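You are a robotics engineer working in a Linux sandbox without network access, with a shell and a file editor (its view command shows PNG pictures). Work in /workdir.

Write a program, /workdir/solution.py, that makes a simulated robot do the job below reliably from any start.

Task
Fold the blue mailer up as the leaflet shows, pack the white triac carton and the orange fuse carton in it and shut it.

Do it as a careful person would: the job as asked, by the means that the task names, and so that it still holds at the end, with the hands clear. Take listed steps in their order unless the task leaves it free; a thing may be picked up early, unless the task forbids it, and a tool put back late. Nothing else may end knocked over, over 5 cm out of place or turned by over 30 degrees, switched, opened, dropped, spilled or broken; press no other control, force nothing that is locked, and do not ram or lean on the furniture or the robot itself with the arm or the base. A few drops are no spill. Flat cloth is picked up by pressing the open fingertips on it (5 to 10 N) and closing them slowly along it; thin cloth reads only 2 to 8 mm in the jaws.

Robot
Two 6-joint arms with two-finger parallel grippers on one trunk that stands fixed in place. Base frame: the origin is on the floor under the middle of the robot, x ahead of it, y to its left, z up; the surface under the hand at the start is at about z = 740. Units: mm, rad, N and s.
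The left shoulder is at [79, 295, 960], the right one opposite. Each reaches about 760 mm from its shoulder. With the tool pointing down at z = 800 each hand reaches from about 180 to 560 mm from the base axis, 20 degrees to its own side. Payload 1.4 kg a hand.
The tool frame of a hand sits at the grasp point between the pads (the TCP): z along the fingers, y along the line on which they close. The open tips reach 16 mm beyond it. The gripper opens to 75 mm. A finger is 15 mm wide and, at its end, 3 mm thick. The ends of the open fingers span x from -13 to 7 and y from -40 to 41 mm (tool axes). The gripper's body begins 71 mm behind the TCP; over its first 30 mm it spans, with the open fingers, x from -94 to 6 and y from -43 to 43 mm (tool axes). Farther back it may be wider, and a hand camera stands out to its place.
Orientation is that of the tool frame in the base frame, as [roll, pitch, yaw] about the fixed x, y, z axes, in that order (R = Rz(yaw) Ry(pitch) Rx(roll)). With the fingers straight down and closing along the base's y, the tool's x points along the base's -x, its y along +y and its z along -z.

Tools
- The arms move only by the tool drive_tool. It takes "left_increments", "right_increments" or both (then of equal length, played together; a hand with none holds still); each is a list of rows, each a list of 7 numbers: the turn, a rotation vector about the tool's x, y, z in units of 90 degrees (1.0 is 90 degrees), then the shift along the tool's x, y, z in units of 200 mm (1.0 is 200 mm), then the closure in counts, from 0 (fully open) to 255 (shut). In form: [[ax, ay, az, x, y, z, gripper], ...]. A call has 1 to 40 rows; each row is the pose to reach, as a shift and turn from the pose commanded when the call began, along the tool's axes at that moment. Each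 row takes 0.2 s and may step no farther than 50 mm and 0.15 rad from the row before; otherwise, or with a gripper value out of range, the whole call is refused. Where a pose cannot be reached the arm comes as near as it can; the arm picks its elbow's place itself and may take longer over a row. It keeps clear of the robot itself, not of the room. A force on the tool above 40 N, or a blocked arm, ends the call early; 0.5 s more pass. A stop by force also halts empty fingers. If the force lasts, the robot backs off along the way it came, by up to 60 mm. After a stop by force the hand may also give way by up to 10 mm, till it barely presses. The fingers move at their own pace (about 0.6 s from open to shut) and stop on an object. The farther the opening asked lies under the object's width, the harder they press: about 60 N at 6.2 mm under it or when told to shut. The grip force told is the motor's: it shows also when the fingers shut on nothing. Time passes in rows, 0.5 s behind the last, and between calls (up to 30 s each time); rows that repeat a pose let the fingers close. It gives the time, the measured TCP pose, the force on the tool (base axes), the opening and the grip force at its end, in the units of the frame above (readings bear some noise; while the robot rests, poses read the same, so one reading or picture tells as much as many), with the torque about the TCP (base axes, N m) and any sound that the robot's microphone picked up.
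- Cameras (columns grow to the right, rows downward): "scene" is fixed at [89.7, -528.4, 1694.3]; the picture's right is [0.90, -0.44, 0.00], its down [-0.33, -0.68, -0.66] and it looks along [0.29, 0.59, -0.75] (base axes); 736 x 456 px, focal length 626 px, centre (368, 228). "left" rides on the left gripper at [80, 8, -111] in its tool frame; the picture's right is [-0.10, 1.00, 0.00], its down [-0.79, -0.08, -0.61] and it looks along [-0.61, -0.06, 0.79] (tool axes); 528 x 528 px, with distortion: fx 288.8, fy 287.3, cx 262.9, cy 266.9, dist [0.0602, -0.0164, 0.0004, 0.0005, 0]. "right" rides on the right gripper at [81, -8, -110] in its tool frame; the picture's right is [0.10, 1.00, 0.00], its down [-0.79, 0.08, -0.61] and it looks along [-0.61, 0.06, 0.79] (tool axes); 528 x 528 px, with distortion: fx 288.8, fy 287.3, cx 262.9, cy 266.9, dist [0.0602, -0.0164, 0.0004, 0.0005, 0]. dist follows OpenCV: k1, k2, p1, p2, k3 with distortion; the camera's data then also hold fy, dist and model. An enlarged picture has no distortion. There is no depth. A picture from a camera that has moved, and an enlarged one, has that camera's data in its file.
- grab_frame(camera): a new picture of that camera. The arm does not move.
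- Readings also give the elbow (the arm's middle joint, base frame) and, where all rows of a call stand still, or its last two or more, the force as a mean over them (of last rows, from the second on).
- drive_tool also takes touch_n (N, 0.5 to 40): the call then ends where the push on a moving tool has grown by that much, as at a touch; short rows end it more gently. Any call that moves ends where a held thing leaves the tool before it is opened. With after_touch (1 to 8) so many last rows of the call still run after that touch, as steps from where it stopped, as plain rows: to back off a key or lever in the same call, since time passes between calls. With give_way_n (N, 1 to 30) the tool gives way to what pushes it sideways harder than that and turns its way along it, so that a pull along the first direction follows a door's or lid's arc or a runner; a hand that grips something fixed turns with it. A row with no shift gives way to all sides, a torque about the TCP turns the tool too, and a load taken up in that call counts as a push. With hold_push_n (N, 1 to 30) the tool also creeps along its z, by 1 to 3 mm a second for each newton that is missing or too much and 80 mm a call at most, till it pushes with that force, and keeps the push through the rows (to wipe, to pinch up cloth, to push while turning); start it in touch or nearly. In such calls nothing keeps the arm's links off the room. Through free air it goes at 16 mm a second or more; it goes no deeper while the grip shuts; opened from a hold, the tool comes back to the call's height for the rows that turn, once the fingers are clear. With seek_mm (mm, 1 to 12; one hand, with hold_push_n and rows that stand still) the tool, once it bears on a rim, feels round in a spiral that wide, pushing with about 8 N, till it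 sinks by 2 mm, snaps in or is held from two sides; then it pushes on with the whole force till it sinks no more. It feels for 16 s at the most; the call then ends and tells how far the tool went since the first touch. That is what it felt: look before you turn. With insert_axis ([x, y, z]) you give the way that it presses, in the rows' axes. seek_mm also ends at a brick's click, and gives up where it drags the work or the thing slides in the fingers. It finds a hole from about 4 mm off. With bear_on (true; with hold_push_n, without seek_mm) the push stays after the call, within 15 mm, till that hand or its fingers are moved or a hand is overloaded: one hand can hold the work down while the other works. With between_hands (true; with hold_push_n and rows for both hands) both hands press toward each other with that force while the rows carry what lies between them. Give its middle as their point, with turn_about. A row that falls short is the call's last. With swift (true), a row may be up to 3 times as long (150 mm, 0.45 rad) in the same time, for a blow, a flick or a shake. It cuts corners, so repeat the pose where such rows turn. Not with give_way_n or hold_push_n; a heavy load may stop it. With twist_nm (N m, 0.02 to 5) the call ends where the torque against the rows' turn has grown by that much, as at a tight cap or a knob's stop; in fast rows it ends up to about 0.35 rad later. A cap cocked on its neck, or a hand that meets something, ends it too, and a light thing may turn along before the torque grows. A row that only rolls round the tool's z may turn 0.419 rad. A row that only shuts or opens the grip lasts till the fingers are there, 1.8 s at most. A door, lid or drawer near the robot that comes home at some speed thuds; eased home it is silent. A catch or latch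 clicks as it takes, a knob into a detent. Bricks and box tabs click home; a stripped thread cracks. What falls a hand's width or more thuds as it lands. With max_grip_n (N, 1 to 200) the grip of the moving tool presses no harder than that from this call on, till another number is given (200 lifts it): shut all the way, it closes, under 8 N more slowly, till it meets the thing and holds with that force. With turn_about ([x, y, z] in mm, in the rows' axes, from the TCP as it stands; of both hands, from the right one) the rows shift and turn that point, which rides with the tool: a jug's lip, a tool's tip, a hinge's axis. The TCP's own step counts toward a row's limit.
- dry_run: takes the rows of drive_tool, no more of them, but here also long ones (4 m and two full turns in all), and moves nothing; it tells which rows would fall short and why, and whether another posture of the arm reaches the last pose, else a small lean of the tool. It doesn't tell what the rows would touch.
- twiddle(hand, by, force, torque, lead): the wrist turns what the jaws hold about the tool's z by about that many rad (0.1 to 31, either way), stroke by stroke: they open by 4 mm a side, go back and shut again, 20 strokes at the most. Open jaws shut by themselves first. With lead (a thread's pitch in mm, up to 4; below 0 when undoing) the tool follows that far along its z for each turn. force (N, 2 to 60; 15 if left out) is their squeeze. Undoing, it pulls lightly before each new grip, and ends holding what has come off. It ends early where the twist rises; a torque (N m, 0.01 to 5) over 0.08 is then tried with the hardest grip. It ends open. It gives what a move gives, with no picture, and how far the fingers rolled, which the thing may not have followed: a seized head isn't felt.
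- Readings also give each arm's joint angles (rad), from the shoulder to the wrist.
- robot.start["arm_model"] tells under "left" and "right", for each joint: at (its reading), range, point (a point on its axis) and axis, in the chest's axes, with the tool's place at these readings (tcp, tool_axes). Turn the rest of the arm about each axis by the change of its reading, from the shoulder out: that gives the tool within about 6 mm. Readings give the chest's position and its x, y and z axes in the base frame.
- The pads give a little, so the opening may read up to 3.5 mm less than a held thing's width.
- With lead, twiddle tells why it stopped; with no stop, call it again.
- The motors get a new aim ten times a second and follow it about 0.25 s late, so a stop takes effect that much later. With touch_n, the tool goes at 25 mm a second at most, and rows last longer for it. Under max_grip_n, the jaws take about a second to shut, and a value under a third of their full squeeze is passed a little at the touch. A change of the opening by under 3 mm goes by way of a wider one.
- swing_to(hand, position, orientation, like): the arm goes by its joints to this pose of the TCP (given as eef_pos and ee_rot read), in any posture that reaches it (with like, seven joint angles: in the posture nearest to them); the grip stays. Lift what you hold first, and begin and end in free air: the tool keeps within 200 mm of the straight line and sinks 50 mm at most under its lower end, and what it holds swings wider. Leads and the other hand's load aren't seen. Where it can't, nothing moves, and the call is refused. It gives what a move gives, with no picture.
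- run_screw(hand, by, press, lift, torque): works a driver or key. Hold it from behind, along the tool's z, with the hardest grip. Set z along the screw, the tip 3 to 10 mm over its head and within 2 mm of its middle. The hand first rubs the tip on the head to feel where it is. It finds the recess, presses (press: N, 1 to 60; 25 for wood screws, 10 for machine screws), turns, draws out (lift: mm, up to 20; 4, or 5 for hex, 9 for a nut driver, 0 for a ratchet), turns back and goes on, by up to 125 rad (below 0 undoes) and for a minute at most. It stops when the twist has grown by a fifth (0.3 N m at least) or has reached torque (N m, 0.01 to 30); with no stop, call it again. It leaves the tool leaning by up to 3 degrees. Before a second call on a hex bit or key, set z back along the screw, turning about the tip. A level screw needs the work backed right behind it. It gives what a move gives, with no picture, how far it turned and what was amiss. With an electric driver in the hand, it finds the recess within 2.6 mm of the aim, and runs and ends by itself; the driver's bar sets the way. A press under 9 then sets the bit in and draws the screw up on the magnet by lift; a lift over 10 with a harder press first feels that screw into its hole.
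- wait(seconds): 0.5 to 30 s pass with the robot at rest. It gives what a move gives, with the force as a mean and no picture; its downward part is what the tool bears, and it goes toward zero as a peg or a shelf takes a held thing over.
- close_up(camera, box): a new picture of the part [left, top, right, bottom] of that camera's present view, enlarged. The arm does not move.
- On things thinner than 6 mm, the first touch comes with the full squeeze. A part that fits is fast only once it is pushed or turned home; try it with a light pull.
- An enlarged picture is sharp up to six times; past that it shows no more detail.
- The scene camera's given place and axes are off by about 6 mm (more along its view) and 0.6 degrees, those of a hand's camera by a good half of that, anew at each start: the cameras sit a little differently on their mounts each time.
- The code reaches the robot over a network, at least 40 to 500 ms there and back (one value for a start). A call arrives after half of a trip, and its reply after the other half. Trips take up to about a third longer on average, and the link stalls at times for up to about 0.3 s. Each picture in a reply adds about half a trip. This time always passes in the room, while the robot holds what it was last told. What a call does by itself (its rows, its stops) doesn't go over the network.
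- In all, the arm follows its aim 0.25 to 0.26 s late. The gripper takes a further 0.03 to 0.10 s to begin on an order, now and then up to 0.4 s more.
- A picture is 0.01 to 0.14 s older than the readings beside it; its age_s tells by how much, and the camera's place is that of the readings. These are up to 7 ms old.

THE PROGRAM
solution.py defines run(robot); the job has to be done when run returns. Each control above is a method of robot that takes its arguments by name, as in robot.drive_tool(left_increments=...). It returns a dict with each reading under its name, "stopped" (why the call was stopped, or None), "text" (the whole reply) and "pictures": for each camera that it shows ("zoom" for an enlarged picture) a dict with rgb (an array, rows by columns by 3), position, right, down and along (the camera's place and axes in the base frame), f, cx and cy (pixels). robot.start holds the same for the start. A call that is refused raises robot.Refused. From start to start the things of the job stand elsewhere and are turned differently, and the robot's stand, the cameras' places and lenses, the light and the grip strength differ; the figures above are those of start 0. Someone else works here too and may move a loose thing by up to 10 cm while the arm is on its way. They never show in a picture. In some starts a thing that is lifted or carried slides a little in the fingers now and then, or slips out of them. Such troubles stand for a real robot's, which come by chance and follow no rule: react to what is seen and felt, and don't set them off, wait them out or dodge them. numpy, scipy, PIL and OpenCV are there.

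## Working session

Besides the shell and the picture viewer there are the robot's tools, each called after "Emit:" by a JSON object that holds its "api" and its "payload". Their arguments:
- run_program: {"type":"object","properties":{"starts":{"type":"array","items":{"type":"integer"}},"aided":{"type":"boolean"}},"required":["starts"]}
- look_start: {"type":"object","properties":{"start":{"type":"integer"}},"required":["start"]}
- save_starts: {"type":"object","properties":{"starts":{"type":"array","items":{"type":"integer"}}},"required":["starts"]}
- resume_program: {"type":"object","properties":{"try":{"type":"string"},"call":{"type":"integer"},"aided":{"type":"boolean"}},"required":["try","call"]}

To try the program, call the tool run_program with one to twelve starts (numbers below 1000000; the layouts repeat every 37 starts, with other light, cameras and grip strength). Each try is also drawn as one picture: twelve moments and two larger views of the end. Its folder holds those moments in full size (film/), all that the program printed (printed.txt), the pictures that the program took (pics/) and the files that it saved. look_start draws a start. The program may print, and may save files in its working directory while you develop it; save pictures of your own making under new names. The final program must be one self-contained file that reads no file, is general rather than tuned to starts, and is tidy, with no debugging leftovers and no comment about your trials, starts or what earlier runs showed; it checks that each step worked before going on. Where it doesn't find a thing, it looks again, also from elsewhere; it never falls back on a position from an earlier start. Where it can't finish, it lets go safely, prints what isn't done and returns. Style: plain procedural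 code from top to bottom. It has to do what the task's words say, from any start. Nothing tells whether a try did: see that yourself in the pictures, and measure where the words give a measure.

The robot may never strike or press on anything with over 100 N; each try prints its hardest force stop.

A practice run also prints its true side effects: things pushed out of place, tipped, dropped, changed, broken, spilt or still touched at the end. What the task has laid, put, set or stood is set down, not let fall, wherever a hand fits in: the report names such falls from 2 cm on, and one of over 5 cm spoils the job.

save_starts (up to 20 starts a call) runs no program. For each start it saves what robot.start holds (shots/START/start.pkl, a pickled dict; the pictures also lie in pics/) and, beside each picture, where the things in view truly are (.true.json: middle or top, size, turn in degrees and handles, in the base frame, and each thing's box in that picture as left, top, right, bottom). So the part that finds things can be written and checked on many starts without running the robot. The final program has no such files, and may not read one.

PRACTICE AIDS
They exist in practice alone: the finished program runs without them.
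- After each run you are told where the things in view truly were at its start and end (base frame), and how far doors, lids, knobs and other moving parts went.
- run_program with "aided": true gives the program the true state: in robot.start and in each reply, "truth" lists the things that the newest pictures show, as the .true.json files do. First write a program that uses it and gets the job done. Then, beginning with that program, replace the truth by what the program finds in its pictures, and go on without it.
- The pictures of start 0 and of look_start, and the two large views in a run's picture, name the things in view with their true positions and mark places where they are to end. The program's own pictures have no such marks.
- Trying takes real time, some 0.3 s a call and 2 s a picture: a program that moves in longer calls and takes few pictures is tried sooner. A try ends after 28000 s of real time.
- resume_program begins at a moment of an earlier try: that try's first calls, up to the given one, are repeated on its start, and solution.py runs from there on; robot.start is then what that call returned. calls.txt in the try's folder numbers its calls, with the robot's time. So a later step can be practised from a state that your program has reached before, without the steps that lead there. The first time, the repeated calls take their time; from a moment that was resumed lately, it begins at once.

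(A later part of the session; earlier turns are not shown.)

View /workdir/runs/079_start36/film.png

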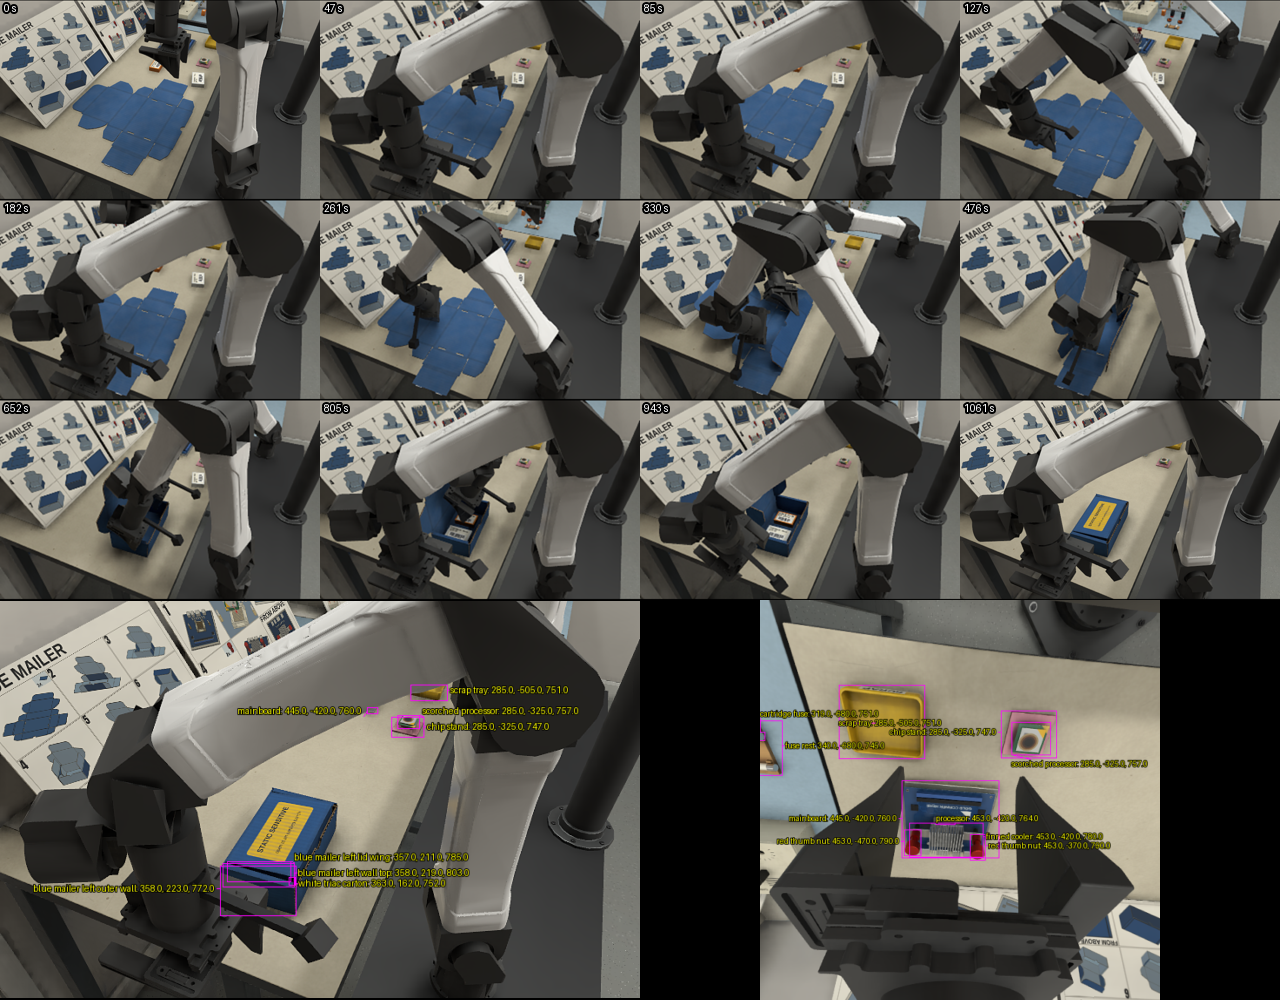

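View /workdir/runs/079_start34/film.png

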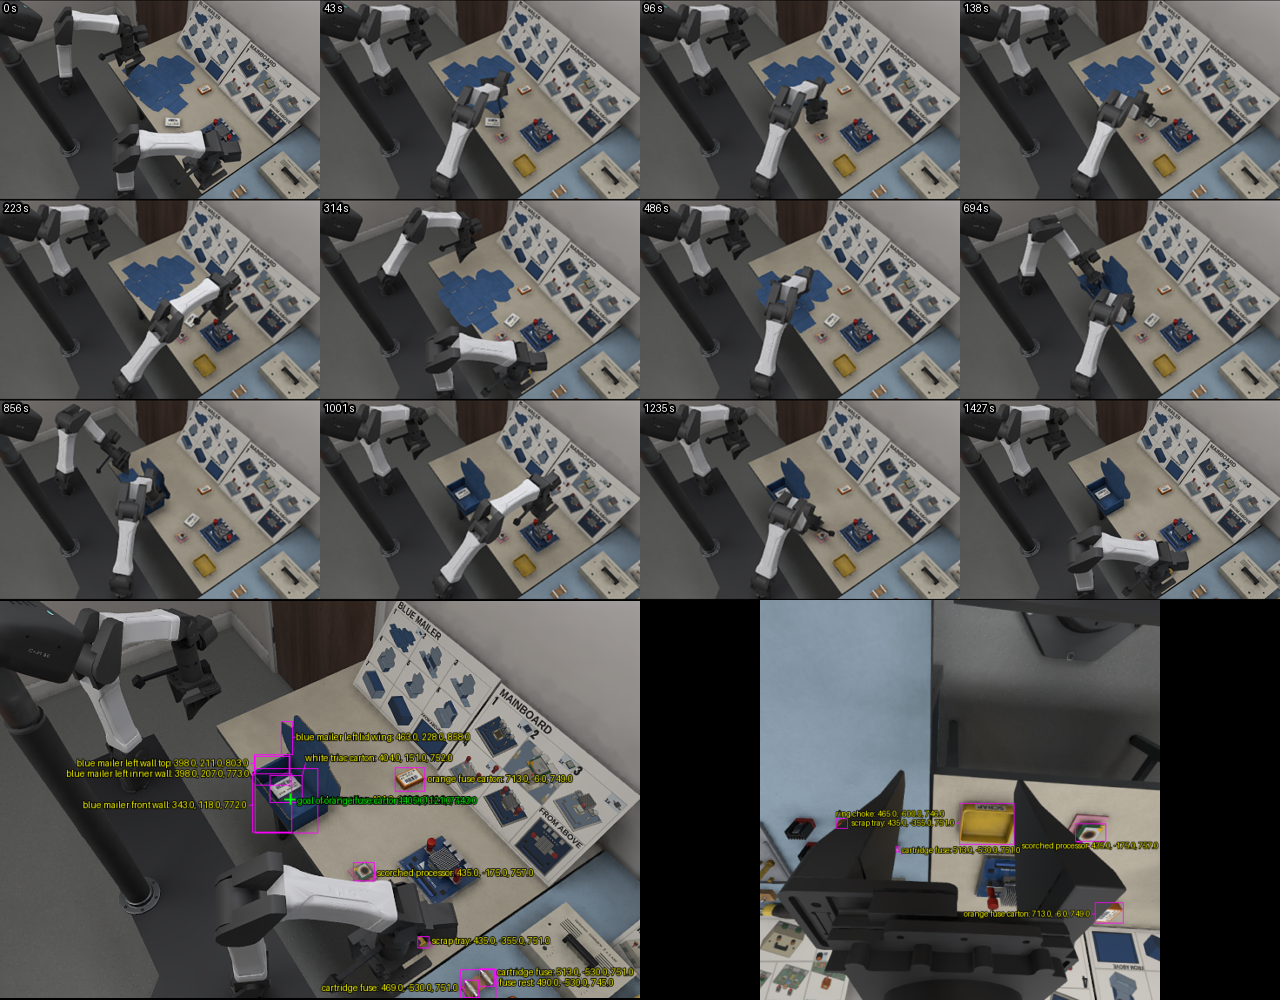

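```bash
cd /workdir; cat src/h_shut.py; ls runs/079_start36; ls runs/079_start36/pics | tail -20; cat dev/final.py
```

```text
# ------------------------------------------------------------------------------------------------ packing
def packing_pose(x, y=4, heading=0):
    """The pose of the hand that holds a carton at this place on the box's floor."""
    return tool((x + GRIP_OFFSET * sin(heading), y - GRIP_OFFSET * cos(heading), CARD + 7), (0, -30), heading)


def put_inside(name, x):
    T = packing_pose(x)
    set_down(name, T)
    T = state["aim"]["right"]
    go("right", shifted(T, (0, -15, 55)), tool((30, -35, 120), (0, -30)))
    grip("right", 75)


def carry_in(name, x):
    """Picks a carton up, lifts it over the side wall and sets it down in the box."""
    if pick_up(name, lambda carton: packing_grasp(carton, state["mailer"])) is None:
        return
    way = ((190, -12, 40), (140, -12, 70), (44, -12, 70), (35, -4, 36), (x, 0, 28 if x > 0 or state["inside"] else 14))
    if carry(name, *(shifted(packing_pose(0), shift) for shift in way)):
        return put_inside(name, x)
    rise("right")
    grip("right", 75, max_grip_n=200)


def move_aside(name):
    """Takes a carton from the middle of the box's floor to its side."""
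    x, y, heading = state["inside"][name]
    T = packing_pose(x, y, heading)
    travel("right", shifted(T, (0, -15, 85)), gap=2 * CARTONS[name][1] + 18)
    if take(name, T):
        carry(name, above(T, 10))
    put_inside(name, np.copysign(35, x))


def look_inside():
    """Finds the cartons that lie flat on the box's floor: their x, y and heading in the mailer's frame."""
    grid = table_grid(np.arange(-80, 69), np.arange(-37, 51), CARD + CARTON_HEIGHT - TABLE).swapaxes(0, 1)
    pic = view_box("right", 150, -110, 260)
    stand_by("right")
    colours, free = colours_at(pic, at(state["mailer"], grid)), np.ones(grid.shape[:2], np.uint8)
    bright = colours[..., 0] > 0.45 * np.nanpercentile(pic["image"][..., 0], 90)
    state["inside"] = {}
    for name, mask in (("orange", blueness(colours) < -0.25), ("white", bright)):
        for contour in cv2.findContours(free * mask, cv2.RETR_EXTERNAL, cv2.CHAIN_APPROX_SIMPLE)[0]:
            outline = cv2.convexHull(contour)
            if cv2.contourArea(outline) > 2.6 * np.prod(CARTONS[name]):
                centre, _, angle = cv2.minAreaRect(outline)
                state["inside"][name] = (*(grid[0, 0, :2] + centre), (angle + 45) % 90 - 45)
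                free = cv2.erode(cv2.fillConvexPoly(free, outline, 0), np.ones((7, 7), np.uint8))


def slide_box(goal):
    """Slides the standing box to this place by its front wall."""
    if hold_front("right"):
        T = state["aim"]["right"]
        go("right", T, goal @ inv(state["mailer"]) @ T, speed=50, dwell=3)
        state["mailer"] = goal
    leave_front("right")
    look("right")


def put_back():
    """Tells whether the box stands near its working place. If it doesn't, slides it there."""
    x, y, heading = planar_values(inv(working_place()) @ state["mailer"])
    if np.hypot(x, y) < 40 and abs(heading) < 10:
        return True
    slide_box(working_place())
    return False


def pack():
    rest("left")
    for _ in range(12):
        outside = [name for name in CARTONS if name not in state["inside"]]
        if not outside:
            return
        packed, (x, _, _) = next(iter(state["inside"].items()), (None, (32, 0, 0)))
        if abs(x) < 22:
            move_aside(packed)
        elif not clear_cartons(outside[:1], state["mailer"]):
            carry_in(outside[0], -np.copysign(35, x))
        look("right")
        persist("the box could not be brought back to its place", put_back)
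        look_inside()
    raise RuntimeError("the cartons could not be put in the box")


# ------------------------------------------------------------------------------------------------ wings, flap and lid
def hold_front(hand):
    s, F = OUT[hand], panel_frames({"front": 87})["front"]
    T = pose(at(F, (27 * s, -85, CARD / 2)), along_panel(F, (0, 1), (s, 0), 47))
    travel(hand, shifted(T, (90 * s, 0, 70)), dwell=0, gap=26)
    go(hand, shifted(T, (20 * s, 0, 50)))
    go(hand, T, speed=90)
    grip(hand, 0, 3)
    go(hand, (T, (0, 0, -10)), speed=40)
    return pinching(hand)


def leave_front(hand):
    go(hand, state["aim"][hand], speed=60)
    grip(hand, 26, 3)
    draw_back(hand, (20 * OUT[hand], 0, 50), (130 * OUT[hand], 10, 80))


def hold_top(hand):
    """Pins the box with the fingertips on the top of a side wall. Tells whether they stayed on it."""
    s = OUT[hand]
    T = tool((86.5 * s, 0, 64), (36 * s, -10))
    travel(hand, shifted(T, (50 * s, -10, 50)), dwell=0, gap=0)
    go(hand, above(T, 10), dwell=2)
    T = shifted(T, (86.5 * s - at(in_mailer(hand), TIP)[0], 0, 0))
    press_down(hand, T, 16, above(T, 6))
    pause(2)
    x, _, z = at(in_mailer(hand), TIP)
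    if 83 < x * s < 91.5 and z > 56:
        return True
    T = true_pose(hand)
    go(hand, above(T, TABLE + 100 - at(T, TIP)[2]))
    look(hand)
    return False


def leave_top(hand):
    draw_back(hand, (80 * OUT[hand], -10, 60))


def pinch_and_turn(hand, name, spot, slant, found, pinched, *stages):
    """Takes a panel that hangs on the lid between the fingers, pinches it, turns it through the stages and lets go.
    Each place on that way is a pair of the lid's angle and the panel's. Tells whether the pinch held."""
    def stop(lid, angle):
        within_wrist = min(angle, np.interp(lid, [0, 54], [80, 50]) - lid)
        F, G = (panel_frames({"back": 88, "lid": lid, name: a})[name] for a in (angle, within_wrist))
        pull = (0, np.clip(-0.15 * lid, 0, 3), 0)
        return pose(at(F, (*spot, CARD / 2)), along_panel(G, (0, -1), (OUT[hand], 0), slant)), pull

    def way(first, last):
        return [stop(*pair) for pair in np.linspace(first, last, int(np.abs(np.subtract(last, first)).max() / 10) + 2)]

    T = stop(*found)[0]
    travel(hand, shifted(backed_off(T, 70), (0, -15, 0)), dwell=0, gap=np.interp(found[0], [0, 40], [40, 75]))
    go(hand, backed_off(T, 50))
    go(hand, *way(found, pinched), speed=90)
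    grip(hand, 0, 3)
    if not pinching(hand):
        return withdraw(hand)
    for first, last in zip((pinched, *stages), stages):
        go(hand, *way(first, last)[1:], speed=80, dwell=3)
    held = pinching(hand)
    grip(hand, 30, 3)
    go(hand, backed_off(state["aim"][hand], 60))
    return held


def sweeping(hand, name, spot, slant, tilt, angle, force=0, clear=0, behind=9, give=0):
    """One fingertip on the outside of a panel that hangs on the lid, and the other finger behind the lid."""
    angles = {"back": 87 + min(give, 4), "lid": max(give - 4, 0), name: angle}
    frames = panel_frames(angles)
    R = along_panel(panel_frames({**angles, name: tilt})[name], (0, -1), (OUT[hand], 0), slant)
    tip = at(frames[name], (*spot, -clear - 1.8 * (angle < 90)))
    gap = max(at(inv(frames["lid"]), tip)[2] + behind, 0)
    return pose(tip, R, fingertip(R, frames["lid"][:3, 2], gap)), force * frames[name][:3, 2], gap


def sweep(hand, stop, start, peak, give=0):
    """Pushes a panel of the lid on from where it rests; the lid gives way forward by up to `give` meanwhile."""
    def pushing(angle):
        return stop(angle, 2, give=np.interp(angle, [start, start + 10, 90, 115], [0, give, give, 0]))

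    T, _, gap = stop(start - 8, clear=10)
    go(hand, (backed_off(T, 45), NO_FORCE, gap), T)
    go(hand, stop(start, 1), pushing(start + 5), pushing(start + 15), speed=70)
    go(hand, *map(pushing, np.linspace(start + 15, 95, 3)[1:]), speed=70)
    go(hand, *map(pushing, np.linspace(95, peak, 4)[1:]), speed=70)


def fold_wing(hand):
    """Breaks a wing's crease, then squeezes the wing against the lid, so that it comes to rest square. A squeeze in
    which the fingers are held up is done once more."""
    s, name = OUT[hand], hand + " wing"
    stop, squeezed = partial(sweeping, hand, name, (121 * s, 176), 62, 10), state["angles"][name] > 60
    if hold_front(other(hand)) and (state["angles"][name] > 20 or pinch_and_turn(
            hand, name, (106 * s, 176), 45, (0, 0), (0, 0), (0, 27), (0, 75), (0, 42))):
        sweep(hand, stop, 40, 135)
        go(hand, stop(156, behind=0), speed=50, dwell=15)
        squeezed |= np.linalg.norm(at(true_pose(hand), TIP) - at(state["aim"][hand], TIP)) < 15
        go(hand, *map(stop, (135, 115, 100, 85)), stop(80, clear=12), speed=90)
        go(hand, shifted(state["aim"][hand], (25 * s, 0, 0)), tool((170 * s, 0, 150), (45 * s, -15), 70 * s))
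    leave_front(other(hand))
    stand_by(other(hand))
    look(hand, {name: 90})
    state["angles"][name] = min(state["angles"][name], 92)
    return squeezed and state["angles"][name] > 68


def fold_flap():
    """Creases the flap as far as the wrist can turn, and further by leaning the lid back."""
    lid, flap = state["angles"]["lid"], state["angles"]["flap"]
    lean = np.interp(lid, [10, 50], [22, 36])
    travel("left", tool((-130, 20, 250), (-35, -10), -70), dwell=0)
    if pinch_and_turn("left", "flap", (-20, 250), 42, (lid, flap), (min(lid, 22), min(flap, 35)), (10, 27), (0, 60),
                      (-lean, 80 + lean), (-2, 30 + lean)):
        state["angles"].update(lid=0, flap=30 + lean)
        return True
    look("left")
    return False


def lid_in_fingers():
    """The lid angle that the left hand's fingertips allow, how far along the lid they are, the flap's angle, and how
    far down the flap the other fingertip is."""
    T = in_mailer("left")
    on_flap, on_lid = sorted((at(T, (4, s * read_gap("left") / 2, TIP[2]))[1:] - (55.5, 63.3) for s in (-1, 1)),
                             key=lambda point: point[0])
    along = np.linalg.norm(on_lid)
    lid = np.degrees(np.arctan2(-on_lid[0], on_lid[1]) + np.arcsin(CARD / 2 / along))
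    way = on_flap - 110 * np.array([-sin(lid), cos(lid)])
    down = np.linalg.norm(way)
    return lid, along, np.degrees(np.arctan2(-way[0], way[1]) + np.arcsin(min(CARD / 2 / down, 1))) % 360 - lid, down


def shut_lid():
    """The left hand folds the flap, and brings the lid down with the flap held under it, so that the flap goes in
    behind the front wall. Then it lets the flap go and presses the lid home."""
    x, tucked = 12, 118

    def stop(lid, lean, flap, force, inward=0.0, deeper=0.0, along=None, gap=None):
        frames = panel_frames({"back": min(91, 87 + lid), "lid": max(lid - 4, 0), "flap": flap})
        outward, inside = frames["lid"][:3, 1:3].T
        R = along_panel(panel_frames({"back": 90, "lid": lean})["lid"], (0, -1), (-1, 0), 35)
        if along is None:
            across, on_flap = R[:, 1] * np.sign(R[:, 1] @ inside), at(frames["flap"], (x, 265.4, 0))
            gap = at(inv(frames["lid"]), on_flap)[2] / (across @ inside)
            tip = on_flap - gap * across - deeper * outward
        else:
            tip = at(frames["lid"], (x, 118.4 + along, 0))
        return pose(tip, R, fingertip(R, -inside, gap, 4)), force * inside - inward * outward, gap

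    persist("the box could not be held down", hold_top, "right")
    persist("the flap could not be folded", fold_flap)
    sweep("left", partial(sweeping, "left", "flap", (x, 266), 35, 0), state["angles"]["flap"], 116, 8)
    deeper = harder = 0.0
    for aim, lean, force in ((4, -5, -0.5), (14, 3, 0.7), (24, 12, 1.6), (34, 21, 1.6), (44, 30, 1.2), (54, 38, 1),
                             (61, 43, 1), (66, 47, 1), (71, 50, 1), (75, 52, 1.2)):
        for _ in range(3):
            go("left", stop(aim, lean, tucked, force + harder, 3, deeper), speed=50)
            lid, along, flap, down = lid_in_fingers()
            deeper = np.clip(deeper + 0.7 * np.radians(tucked - flap) * down, -6, 10)
            harder = np.clip(harder + 0.18 * (aim - lid), -2.5, 1.5)
            if abs(flap - tucked) < 6 and lid < aim + 5:
                break
        if lid > 67:
            break
    last = partial(stop, along=along, gap=60)
    go("left", last(73, 25, 104, 1.5, gap=36), last(74, 10, 101, 1.5, gap=44), last(75, 8, 101, 1.5), speed=50)
    for aim, force in ((84, 3), (93, 4), (93, 10)):
        go("left", last(aim, 8, 90, force), speed=50)
    pause(5)
    go("left", last(93, 8, 90, 0), last(88, 8, 90, 0), speed=40)
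    go("left", above(state["aim"]["left"], 60), speed=60)
    leave_top("right")
    stand_by("right")
    state["angles"]["flap"] = 90
    look("left", {"lid": 90})
    if state["angles"]["lid"] > 82:
        return True
    state["angles"].update(lid=np.clip(state["angles"]["lid"] - 5, 48, 60), flap=65)
    return False


def close_box():
    for hand in ("right", "left"):
        persist("the %s wing of the lid does not stay folded" % hand, fold_wing, hand)
    persist("the lid does not stay shut", shut_lid)
calls.txt
film
film.png
pics
printed.txt
solution.py
379_right.json
379_right.png
381_right.json
381_right.png
383_right.json
383_right.png
385_right.json
385_right.png
402_right.json
402_right.png
405_right.json
405_right.png
434_right.json
434_right.png
463_left.json
463_left.png
474_right.json
474_right.png
518_left.json
518_left.png
exec(open('dev/off.py').read())
import re,collections
for d in sys.argv[1:]:
    s=pickle.load(open(sorted(glob.glob(d+'/shot*.pkl'))[-1],'rb'));t=s['tang'];log=open(d+'/log.txt').read()
    M=planar(t['blue mailer'][[0,1,3]])
    c=[np.round(at(inv(M),t[n][:3])).astype(int).tolist()+[int(t[n][4])] for n in t if 'carton' in n]
    g=lambda *n:'/'.join('%.0f'%t.get(k,-1) for k in n)
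    cnt=lambda p:len(re.findall(p,log,re.M))
    print(d[5:],c,'lid',g('lid','flap','back','front'),'wings',g('left wing','right wing'),'L',g('left outer','left top','left inner'),'R',g('right outer','right top','right inner'),
      'clicks',cnt('click'),'meas',cnt('MEASURE'),'bad',cnt('MEASURE.*False'),'top',cnt('^hold_top')//2,'40N',[l.split(':')[0] for l in re.findall(r'passed its limit.*\n(?:.*NOTE.*\n)*(.*)',log)])
```

```bash
cd /workdir && tail -62 runs/079_start36/calls.txt | cut -c1-200; grep -n -i "stop" runs/079_start34/calls.txt | cut -c1-250; cat src/d_table.py
```

```text
412 943.4 s drive_tool
413 945.1 s drive_tool
414 947.0 s drive_tool
415 948.2 s drive_tool
416 950.1 s drive_tool
417 953.0 s wait
418 955.0 s drive_tool
419 956.1 s drive_tool
420 959.8 s drive_tool
421 960.1 s grab_frame
422 963.1 s drive_tool
423 964.8 s drive_tool
424 966.6 s drive_tool
425 967.9 s drive_tool
426 969.7 s drive_tool
427 972.6 s wait
428 975.2 s drive_tool
429 976.7 s drive_tool
430 978.0 s drive_tool
431 979.8 s drive_tool
432 981.5 s drive_tool
433 984.1 s drive_tool
434 986.4 s drive_tool
435 988.8 s drive_tool
436 991.5 s drive_tool
437 993.1 s drive_tool
438 994.6 s drive_tool
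439 997.6 s drive_tool
440 999.5 s drive_tool
441 1001.5 s drive_tool
442 1003.2 s drive_tool
443 1004.7 s drive_tool
444 1006.2 s drive_tool
445 1008.2 s drive_tool
446 1010.2 s drive_tool
447 1011.7 s drive_tool
448 1013.1 s drive_tool
449 1014.6 s drive_tool
450 1015.9 s drive_tool
451 1017.6 s drive_tool
452 1021.0 s drive_tool
453 1022.5 s drive_tool
454 1024.1 s drive_tool
455 1025.8 s drive_tool
456 1031.6 s wait
457 1033.3 s drive_tool
458 1035.3 s drive_tool
459 1037.4 s drive_tool
460 1038.4 s swing_to
461 1040.1 s drive_tool
462 1041.2 s swing_to
463 1043.6 s drive_tool
464 1044.0 s grab_frame
465 1046.8 s drive_tool
466 1048.1 s drive_tool
467 1049.8 s drive_tool
468 1050.9 s drive_tool
469 1052.1 s drive_tool
470 1054.0 s drive_tool
471 1055.0 s drive_tool
472 1057.5 s drive_tool
473 1060.6 s drive_tool


# ------------------------------------------------------------------------------------------------ the table
def brightness_step(pics, along, across, axis):
    """The place along one axis of the base frame where the bright table top borders on the dark floor."""
    grid = table_grid(along, across) if axis == 0 else table_grid(across, along).swapaxes(0, 1)
    colours = np.hstack([colours_at(pic, grid) for pic in pics])
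    light = np.where(blueness(colours) < 0.1, np.log(colours[..., 0] + 10), np.nan)
    rise = np.nansum(np.clip(light[4:] - light[:-4], -0.3, 0.3), axis=1)
    return along[2 + int(np.median(np.flatnonzero(rise > 0.9 * rise.max())))]


def find_table():
    """Measures the table's front edge and left end."""
    pics = {hand: [] for hand in HANDS}
    for hand, spots in (("left", ((400, 360), (340, 330))), ("right", ((280, -200), (330, -170)))):
        for x, y in spots:
            look_at(hand, x, y)
            pics[hand].append(shoot(hand))
        rest(hand)
    front = brightness_step(pics["right"], np.arange(150, 450, 2), np.arange(-350, 50, 4), 0)
    state["table"] = front, brightness_step(pics["left"], np.arange(600, 200, -2), np.arange(front, front + 250, 4), 1)


MAP_X, MAP_Y = np.arange(150, 800, 3), np.arange(-480, 200, 3)
MAP = table_grid(MAP_X, MAP_Y)


def bare_table(pics):
    """Which cells of the map one of the pictures shows as bare table."""
    top = (MAP[..., 0] > state["table"][0] + 5) & (MAP[..., 0] < state["table"][0] + 430)
    bare = np.zeros(top.shape, bool)
    for pic in pics:
        colours = colours_at(pic, MAP)
        logs = np.log(colours + 10)
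        tint = logs - logs.mean(-1, keepdims=True)
        tint -= np.median(tint[top & (blueness(colours) < 0.1)], axis=0)
        bare |= (np.linalg.norm(tint, axis=-1) < 0.07) & (np.hypot(*np.gradient(logs[..., 1])) < 0.09)
    return top & (cv2.medianBlur(np.uint8(bare), 3) > 0)


# ------------------------------------------------------------------------------------------------ seeing the cartons
CARTONS = {"white": (37.5, 24.0), "orange": (33.0, 22.0)}  # half length and half width
CARTON_HEIGHT = 18.0
# A carton's top as blocks (left, right, low, high) with what each adds to the brightness in blue light:
# the rim, the label, the bar code's ground, its bars, its digits and two lines of print.
FACES = {
    "white": [(-37.5, 37.5, -24, 24, 0.45), (-33.3, 33.3, -20.7, 20.7, -0.1), (-27, 27.3, -18, -0.7, 0.15),
              (-23, 23.7, -13.7, -2.2, -0.55), (-15, 15.5, -17.5, -14.7, -0.4),
              (-29.7, 4.2, 11.5, 16.2, -0.38), (8, 28.5, 11.5, 16.2, -0.38), (-29.7, -6.7, 4, 8.7, -0.38)],
    "orange": [(-33, 33, -22, 22, -0.35), (-29.3, 29.3, -19, 19, 0.7), (-24.3, 24, -16.7, -0.7, 0.15),
               (-20.7, 20, -12.7, -2, -0.55), (-14, 14.5, -16, -13.2, -0.4),
               (-26.5, 25, 11, 16.2, -0.35), (-26.5, -15.5, 3, 8.2, -0.3), (-9.2, 11.7, 3, 8.2, -0.35)],
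}


def on_carton(name, points, margin=0.0):
    """Which points, given in the carton's frame, lie within its outline."""
    return np.all(np.abs(points[..., :2]) < np.add(CARTONS[name], margin), axis=-1)


def carton_face(name, points):
    x, y = points[..., 0], points[..., 1]
    return sum(light * np.prod([(1 + np.tanh(d / 1.9)) / 2 for d in (x - left, right - x, y - low, high - y)], axis=0)
               for left, right, low, high, light in FACES[name])


def likeness(image, pattern, mask):
    """The correlation of a pattern with each part of an image that has gaps; -1 where too little of it is seen."""
    seen, image = np.float64(~np.isnan(image)), np.nan_to_num(np.float64(image))
    count, a, aa, b, bb, ab = (cv2.filter2D(u, -1, v * mask, borderType=cv2.BORDER_CONSTANT) for u, v in (
        (seen, 1.0), (image, 1.0), (image ** 2, 1.0), (seen, pattern), (seen, pattern ** 2), (image, pattern)))
    spread = np.abs((aa * count - a * a + 9 * count ** 2) * (bb * count - b * b))
    return np.where(count > 0.8 * mask.sum(), (ab * count - a * b) / np.sqrt(spread + 1e-6), -1)


def carton_pose(v):
    """The pose of a carton from its x, y and heading, then its height and two tilts if it lies on something."""
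    x, y, heading, height, pitch, roll = (*v, 0, 0, 0)[:6]
    return frame((x, y, TABLE + height), rz(heading) @ ry(pitch) @ rx(roll))


def fit_carton(name, place, grid, colours, eye):
    """Refines a carton's place on a top view from `eye`. Gives the share of the pattern that is left unexplained,
    and the place."""
    def on_top(v, points):
        points, source = at(inv(carton_pose(v)), points), at(inv(carton_pose(v)), eye)
        return source + (points - source) * (CARTON_HEIGHT - source[2]) / (points[..., 2:] - source[2])

    for _ in range(len(place) - 1):
        part = on_carton(name, on_top(place, grid), 1.5) & ~np.isnan(colours[..., 2])
        blue, points = colours[part][:, 2], grid[part]
        if len(blue) < 500:
            return 1.0, place
        shading = np.c_[points[:, :2] - place[:2], np.ones(len(blue))]
        blue = blue - shading @ np.linalg.lstsq(shading, blue, rcond=None)[0]

        def misses(v):
            terms = np.c_[carton_face(name, on_top(v, points)), shading]
            return (terms @ np.linalg.lstsq(terms, blue, rcond=None)[0] - blue) / (blue.std() + 1e-6)

        fit = least_squares(misses, place, max_nfev=15)
        place = fit.x
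    rim = colours[part & ~on_carton(name, on_top(place, grid), -2)]
    tint = np.median(blueness(rim)) if len(rim) else 0.0
    return (np.mean(fit.fun ** 2) if (tint < -0.2) == (name == "orange") else 1.0), place


def find_carton(pic, name, centre, reach):
    """The pose of a carton that the picture shows within reach of a point, or None."""
    fine, near = np.arange(-reach - 45, reach + 45, 1.5), np.arange(-45, 46, 3)
    grid = table_grid(centre[0] + fine, centre[1] + fine, CARTON_HEIGHT)
    colours = cv2.GaussianBlur(colours_at(pic, grid), (5, 5), 0.9)
    headings = np.arange(0, 360, 8)
    scores = np.array([likeness(colours[::2, ::2, 2], carton_face(name, points), on_carton(name, points, 1.5))
                       for points in (table_grid(near, near) @ rz(heading) for heading in headings)])
    fits, eye = [(1.0, None)], pic["pose"][:3, 3]
    while len(fits) < 4 and scores.max() > 0.45:
        k, i, j = np.unravel_index(scores.argmax(), scores.shape)
        scores[:, max(i - 8, 0):i + 8, max(j - 8, 0):j + 8] = -1
        misfit, place = fit_carton(name, np.array([*grid[2 * i, 2 * j, :2], headings[k]]), grid, colours, eye)
        if misfit > 0.25 and min(fit[0] for fit in fits) > 0.25:
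            less, propped = fit_carton(name, np.r_[place, 0, 0, 0], grid, colours, eye)
            if less < min(0.55 * misfit, 0.3) and -5 < propped[3] < 45:
                misfit, place = less, propped
        fits.append((misfit, place))
    misfit, place = min(fits, key=lambda fit: fit[0])
    return carton_pose(place) if misfit < 0.5 else None
```

View /workdir/runs/079_start36/pics/518_left.png

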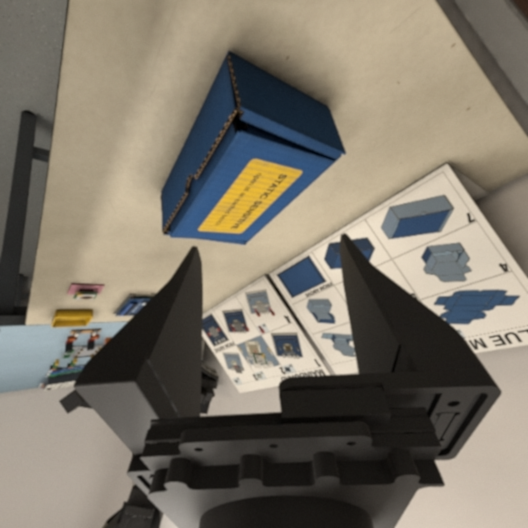

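```bash
cd /workdir && cat src/e_lay.py; ls runs/079_start34/pics | wc -l;  ls runs/079_start34/pics | tr '\n' ' ' | sed 's/[0-9]*_[a-z]*.json //g'
```

```text
# ------------------------------------------------------------------------------------------------ handling the cartons
# The right hand does all of this. It grips a carton across its width, a little toward the camera's end.
HAND_CORNERS = np.array([(x, y, -63) for x in (-95, 7) for y in (-43, 43)] + [(110, 0, -120), (-44, 0, -200)])
OPEN_HAND = np.vstack([*fingers(75), along_edges(HAND_CORNERS[[0, 1, 3, 2, 4, 5]], 10)[0]])
SURVEY_SPOTS = ((340, -170), (500, -130), (600, -230), (330, -320), (430, -60), (600, -80), (480, -330))
GRIP_OFFSET = 7.0


def survey(names):
    """Looks the table over till these cartons are found. Gives the pictures."""
    pics, missing = [], set(names)
    for k, (x, y) in enumerate(SURVEY_SPOTS * 2):
        if k > 3 and not missing:
            return pics
        if y > -100 and state["angles"]:
            continue
        look_at("right", x, y, 330 if k < len(SURVEY_SPOTS) else 280)
        pics.append(shoot("right"))
        for name in list(missing):
            T = find_carton(pics[-1], name, (x + 30, y), 250)
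            if T is not None:
                state["cartons"][name] = T
                missing.remove(name)
    if missing:
        raise RuntimeError("the %s carton was not found" % missing.pop())
    return pics


def standing_box():
    return state["mailer"] if state["angles"] else None


def clear_of_box(T, box):
    """Whether the open hand keeps clear of a box that stands there, if any, and of its upright lid."""
    if box is None:
        return True
    x, y, z = at(inv(box) @ T, OPEN_HAND).T
    return not np.any((abs(x) < 103) & (abs(y) < 66) & (z < 70) | (abs(x) < 150) & (abs(y - 65) < 35) & (z > 50))


def grasp_on(carton, leans, tilts, box):
    """The first pose with one of these leans and sideways tilts that grips a carton lying there and keeps clear of
    the box, or None."""
    for tilt in tilts:
        for lean in leans:
            grasp = frame((-GRIP_OFFSET, 0, 6 + abs(tilt) / 8), rx(tilt) @ DOWN @ ry(-lean)) @ frame(-TIP)
            options = [carton @ frame(R=rz(end)) @ grasp for end in (0, 180)]
            for T in sorted(options, key=lambda T: abs(joints_for("right", T)[0][5])):
                if (reachable("right", T, 0.06) and reachable("right", above(T, 40))
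                        and np.all(at(T, HAND_CORNERS)[:, ::2] > (190, TABLE + 30))
                        and all(clear_of_box(above(T, height), box) for height in (0, 45))):
                    return T
    return None


def any_grasp(carton):
    return grasp_on(carton, (15, 25, 5, -10, 35, -25), (0, 5, -5, 9, -9), standing_box())


def packing_grasp(carton, box):
    return grasp_on(carton, (24, 30, 18), (0,), box)


def pulling_pose(carton):
    """Shut fingertips on the near half of a carton's top, with the hand leaning back as far as the reach demands and
    turned as far as the box demands; or None."""
    ahead = unit((carton[:3, 3] - FOOT["right"]) * (1, 1, 0))
    for swing, roll, lean in product((0, 30, 60), (0, 45, -45, 90, -90), range(20, 66, 4)):
        way = rz(swing) @ ahead
        R = axes(sin(lean) * way - cos(lean) * UP, np.cross(way, UP)) @ rz(roll)
        T = frame(at(carton, (0, 0, CARTON_HEIGHT + 1)) - 9 * ahead - R @ TIP, R)
        if (reachable("right", above(T, 25), 0.06) and at(T, HAND_CORNERS)[:, 2].min() > TABLE + 12
                and all(clear_of_box(above(T, height), standing_box()) for height in (0, 45))):
            return T
    return None


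def hover(name, choose):
    """Goes to just above a carton and looks again, till it lies where the hand expects it. Gives the pose that
    `choose` makes of its place, or None."""
    for _ in range(4):
        before = state["cartons"][name]
        T = choose(before)
        if T is None:
            return None
        rise("right", 80)
        upright = above(frame(T[:3, 3], axes(-UP, T[:3, 0])), 70)
        for view in (above(backed_off(T, 55), 10), upright)[:1 + clear_of_box(upright, standing_box())]:
            travel("right", view, gap=75)
            seen = find_carton(shoot("right"), name, before[:2, 3], 120)
            if seen is not None:
                break
        else:
            return None
        state["cartons"][name] = seen
        U = choose(seen)
        if U is not None and rows_needed(T, U, 15, 0.2) == 1:
            return U
    return None


def holds(name):
    return abs(read_gap("right") - 2 * CARTONS[name][1] + 1) < 5 and state["reply"]["right_finger_force"] > 8


def carry(name, *stops):
    """Takes the held carton from stop to stop. Tells whether it is still held at the end."""
    for T in stops:
        if holds(name):
            travel("right", T, speed=120, dwell=0)
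    return holds(name)


def take(name, T):
    """Lowers the open hand to the pose T and grips the carton there. If a finger lands on something, it tries once
    more with a narrower opening."""
    for gap in (state["gap"]["right"], 2 * CARTONS[name][1] + 11):
        go("right", (above(T, 30), NO_FORCE, gap), above(T, 8), speed=90, dwell=2)
        if at(true_pose("right"), TIP)[2] < at(T, TIP)[2] + 13:
            go("right", T, speed=90, dwell=2)
            grip("right", 0, 6, max_grip_n=25)
            break
        go("right", above(T, 25), speed=90)
    return holds(name)


def pick_up(name, choose):
    """Lifts a carton just clear of the things on the table. Gives the tool's pose in its frame, or None."""
    T = hover(name, choose)
    if T is None:
        return None
    take(name, T)
    go("right", above(T, 40), speed=90)
    if holds(name):
        return inv(state["cartons"][name]) @ T
    grip("right", 75, max_grip_n=200)
    return None


def set_down(name, T):
    """Lowers the held carton till it bears, with the tool near the pose T, and lets go."""
    if holds(name):
        go("right", above(T, 8), (T, (0, 0, -2.5)), speed=50, dwell=2)
    grip("right", 2 * CARTONS[name][1] + 9, 3, max_grip_n=200)
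    T = state["aim"]["right"]
    go("right", above(T, 4), above(T, 30), speed=70)


# ------------------------------------------------------------------------------------------------ laying out the work
def working_place():
    """Where both hands reach all of the mailer, its flap is clear of the leaflet at the back of the table, and the
    fingers that work on its rims miss the table's edges."""
    front, left = state["table"]
    x = min((x for x in range(340, 420) if 143 < x - front < 160 or 50 < x - front < 100), default=412,
            key=lambda x: abs(x - 378))
    y = min((y for y in range(100, 150) if 170 < left - y < 209 or left - y > 249), default=100,
            key=lambda y: abs(y - 124 + (x - 378) / 4))
    return planar((x, y, -88))


def drag_path(goal, steps):
    start, way = planar_values(state["mailer"]), planar_values(goal) - planar_values(state["mailer"])
    way[2] = (way[2] + 180) % 360 - 180
    return [planar(start + t * way) for t in np.linspace(0, 1, steps + 1)]


def needed_for_folding(goal):
    """The cells of the map that the blank sweeps on its way, and those where a carton would hinder the hands."""
    swept = np.any([panel_at(at(inv(T), MAP)) > 0 for T in drag_path(goal, 12)[2:]], axis=0)
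    x, y = np.moveaxis(at(inv(goal), MAP)[..., :2], -1, 0)
    return swept, (x < 215) | ((x < 320) & (np.abs(y) < 95))


def room(blocked):
    """Each cell's distance from the nearest blocked one."""
    return 3 * cv2.distanceTransform(np.uint8(~blocked), cv2.DIST_L2, 5)


def cell_of(points):
    index = np.round((np.asarray(points)[..., :2] - MAP[0, 0, :2]) / 3).astype(int)
    return tuple(np.moveaxis(np.clip(index, 0, np.array(MAP.shape[:2]) - 1), -1, 0))


def free_places(name, space, allowed=True):
    """Places with room for a carton and for the open fingers beside it; first those that are near, roomy and
    lengthwise to the arm."""
    length, width = CARTONS[name]
    footprint = np.array([(x, y) for x in np.linspace(-length, length, 7) for y in np.linspace(-width, width, 5)]
                         + [(x, y) for x in (-15, 0, 15) for y in (-35, 35)])
    spots, headings = MAP[::3, ::3, :2][(allowed & (space > 30))[::3, ::3]], np.arange(0, 360, 15)
    clear = np.array([space[cell_of(spots[:, None] + footprint @ rz(-heading)[:2, :2])].min(1) for heading in headings])
    radial = np.degrees(np.arctan2(*(spots - FOOT["right"][:2]).T[::-1]))
    cost = (np.linalg.norm(spots - state["cartons"][name][:2, 3], axis=1) - 8 * np.minimum(clear, 24)
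            + 80 * np.abs(sin(headings[:, None] - radial)))
    for k, i in np.argwhere(clear > 11)[np.argsort(cost[clear > 11])]:
        yield planar((*spots[i], headings[k]))


def park(name, blocked, goal):
    """Carries a carton to a spot from which it can be packed; if this grip reaches none, to one for a better grip."""
    hold = pick_up(name, any_grasp)
    if hold is None:
        return

    def can_set_down(place):
        return reachable("right", above(place @ hold, 40), 0.08) and clear_of_box(place @ hold, standing_box())

    def can_pack(place):
        nearby = (place @ frame((x, y, 0)) for x, y in ((12, 0), (0, 12), (-12, 0), (0, -12)))
        return all(packing_grasp(carton, goal) is not None for carton in nearby)

    swept, hindering = needed_for_folding(goal)
    good = chain(*(free_places(name, room(blocked | swept), allowed) for allowed in (room(hindering) > 12, True)))
    place = next(chain(filter(can_pack, filter(can_set_down, good)),
                       filter(can_set_down, free_places(name, room(blocked)))), state["cartons"][name])
    carry(name, above(place @ hold, 40))
    set_down(name, place @ hold)


def pull_closer(name, space):
    """Slides a carton that cannot be gripped where it lies to where it can, with the fingertips on its top."""
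    T = hover(name, pulling_pose)
    if T is None:
        return
    carton, spots = state["cartons"][name], MAP[::3, ::3].reshape(-1, 3)
    shifts, reach = spots - carton[:3, 3], np.linalg.norm(spots[:, :2] - FOOT["right"][:2], axis=1)
    tightest, length = space[cell_of(np.linspace(carton[:3, 3], spots, 20)[4:])].min(0), np.linalg.norm(shifts, axis=1)
    useful = (length > 30) & (reach < max(np.linalg.norm(carton[:2, 3] - FOOT["right"][:2]) - 30, 505))
    cost = np.where(useful, 0.3 * length + np.maximum(reach - 505, 0) - 6 * np.minimum(tightest, 40), np.inf)
    cheap = shifts[np.argsort(cost)][:np.sum(cost < cost.min() + 30):3]
    shift = next((v for v in cheap if clear_of_box(frame(v) @ T, standing_box())
                  and any_grasp(frame(v) @ carton) is not None), cheap[0])
    U, press = frame(shift) @ T, -4 * UP
    pull = press + 1.2 * state["mailer"][:3, :3].T @ unit(shift)
    go("right", above(T, 12), gap=0, dwell=3)
    go("right", (T, press), (T, pull), (U, pull), (U, press), speed=50)
    go("right", above(U, 30))


def clear_cartons(names, goal):
    """Sees to it that these cartons lie where they can be gripped for packing, and out of the way of the folding.
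    Tells whether it had to move any."""
    swept, hindering = needed_for_folding(goal)

    def is_amiss(name, choosy):
        T = state["cartons"][name]
        if state["angles"]:
            return packing_grasp(T, goal) is None
        return (on_carton(name, at(inv(T), MAP[swept]), 6 * choosy).any()
                or choosy and (hindering[cell_of(T[:3, 3])] or packing_grasp(T, goal) is None))

    moved = []
    while len(moved) < 12:
        bare, cartons = bare_table(survey(names)), {name: state["cartons"][name] for name in names}
        covers = {name: on_carton(name, at(inv(T), MAP), 8) for name, T in cartons.items()}
        amiss = [name for name in names if is_amiss(name, moved.count(name) < 4)]
        if not amiss:
            return bool(moved)
        name = min(amiss, key=lambda name: cartons[name][0, 3])
        moved.append(name)
        blocked = (~bare | np.any(list(covers.values()), axis=0)) & ~on_carton(name, at(inv(cartons[name]), MAP), 16)
        if any_grasp(cartons[name]) is not None:
            park(name, blocked, goal)
        elif pulling_pose(cartons[name]) is not None:
            pull_closer(name, room(blocked))
        elif state["angles"]:
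            slide_box(goal @ frame((-90, 0, 0)))
    raise RuntimeError("the cartons could not be put where they can be gripped")


def beside_ear(hand, place, clear=0, height=0):
    """Shut fingertips on the table at the end of a back ear, as upright as the reach allows."""
    tip = at(place, (OUT[hand] * (144.5 + clear), 76, height))
    ahead = (tip - FOOT[hand]) * (1, 1, 0)
    lean = np.interp(np.linalg.norm(ahead), [430, 640], [0, 30])
    R = axes(sin(lean) * unit(ahead) - cos(lean) * UP - 0.1 * OUT[hand] * place[:3, 0], -place[:3, 1])
    return frame(tip + 5 * sin(lean) * UP - R @ TIP, R)


def drag_blank(goal):
    """Slides the flat blank to its working place, held lightly between the fingertips of both hands."""
    start = state["mailer"]

    def holding(hand, place, way=NO_FORCE):
        force = -2 * OUT[hand] * place[:3, 0] - 2 * UP + np.asarray(way)
        return beside_ear(hand, place), start[:3, :3].T @ force

    for hand in HANDS:
        rise(hand)
        travel(hand, beside_ear(hand, start, 12, 60), gap=0, dwell=0)
    move({hand: [beside_ear(hand, start, 12, 10)] for hand in HANDS})
    move({hand: [(beside_ear(hand, start, 12), -2 * UP), holding(hand, start)] for hand in HANDS}, speed=25, dwell=2)
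    spots = {hand: (OUT[hand] * 144.5, at(in_mailer(hand), TIP)[1], 0) for hand in HANDS}
    ways = {hand: at(goal, spot) - at(start, spot) for hand, spot in spots.items()}
    pushes = {hand: 0.7 * unit(way) for hand, way in ways.items()}
    path = drag_path(goal, int(max(map(np.linalg.norm, ways.values())) / 9) + 1)[1:]
    move({hand: [holding(hand, T, pushes[hand]) for T in path] for hand in HANDS}, speed=50, dwell=2)
    for _ in range(4):
        lacks = {hand: spots[hand] - at(inv(goal) @ true_pose(hand), TIP) for hand in HANDS}
        lacks = {hand: ((lacks["left"][0] + lacks["right"][0]) / 2, lack[1], 0) for hand, lack in lacks.items()}
        if np.abs(list(lacks.values())).max() < 2.5:
            break
        pushes = {hand: pushes[hand] + 0.15 * goal[:3, :3] @ lacks[hand] for hand in HANDS}
        move({hand: [holding(hand, goal, pushes[hand])] for hand in HANDS}, speed=30, dwell=3)
    move({hand: [beside_ear(hand, goal, 8, 2), beside_ear(hand, goal, 12, 50)] for hand in HANDS}, speed=80)
    state["mailer"] = goal
    rest("right")


def lies_at(goal, slack=1.0):
    return np.all(np.abs(planar_values(inv(goal) @ state["mailer"])) < slack * np.array([7, 4, 2.5]))


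def lay_out():
    """Calibrates the arms on the blank, makes room for it and brings it to its working place."""
    rest("right")
    calibrate(4)
    find_table()
    goal = working_place()
    clear_cartons(CARTONS, goal)
    rest("right")
    calibrate(0)
    for slack in (1, 1, 1, 1.2, 1.5, 1.8, 2.2):
        if lies_at(goal, slack):
            calibrate(6)
            if lies_at(goal, slack + 0.2):
                return True
        drag_blank(goal)
        calibrate(0)
    raise RuntimeError("the flat mailer could not be brought to its working place")
286
000_left.png 000_right.png 000_scene.png 003_left.png 006_left.png 009_left.png 011_left.png 014_left.png 019_right.png 021_right.png 024_right.png 026_right.png 029_right.png 034_left.png 037_left.png 041_right.png 043_right.png 047_right.png 050_right.png 052_right.png 055_right.png 057_right.png 072_right.png 075_right.png 077_right.png 080_right.png 083_right.png 091_right.png 093_right.png 096_right.png 098_right.png 101_right.png 108_right.png 111_right.png 113_right.png 115_right.png 118_right.png 125_right.png 127_right.png 130_right.png 132_right.png 134_right.png 141_right.png 144_right.png 146_right.png 148_right.png 152_left.png 155_right.png 174_left.png 177_right.png 195_left.png 199_right.png 215_left.png 219_right.png 222_left.png 224_left.png 226_left.png 229_left.png 231_left.png 233_left.png 235_left.png 240_right.png 242_right.png 244_right.png 246_right.png 248_right.png 251_right.png 253_right.png 260_right.png 287_right.png 307_right.png 331_right.png 363_left.png 378_left.png 416_left.png 420_right.png 424_right.png 426_right.png 428_right.png 430_right.png 432_right.png 449_right.png 452_right.png 455_right.png 457_right.png 460_right.png 462_right.png 464_right.png 470_right.png 472_right.png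 474_right.png 476_right.png 478_right.png 485_right.png 487_right.png 489_right.png 491_right.png 493_right.png 499_right.png 501_right.png 503_right.png 506_right.png 508_right.png 514_right.png 516_right.png 518_right.png 520_right.png 522_right.png 529_right.png 531_right.png 533_right.png 535_right.png 537_right.png 543_right.png 545_right.png 547_right.png 549_right.png 551_right.png 558_right.png 560_right.png 562_right.png 564_right.png 566_right.png 573_right.png 575_right.png 577_right.png 579_right.png 581_right.png 588_right.png 590_right.png 592_right.png 594_right.png 596_right.png 603_right.png 605_right.png 607_right.png 609_right.png 611_right.png 619_right.png 621_right.png 623_right.png 625_right.png 627_right.png 
```

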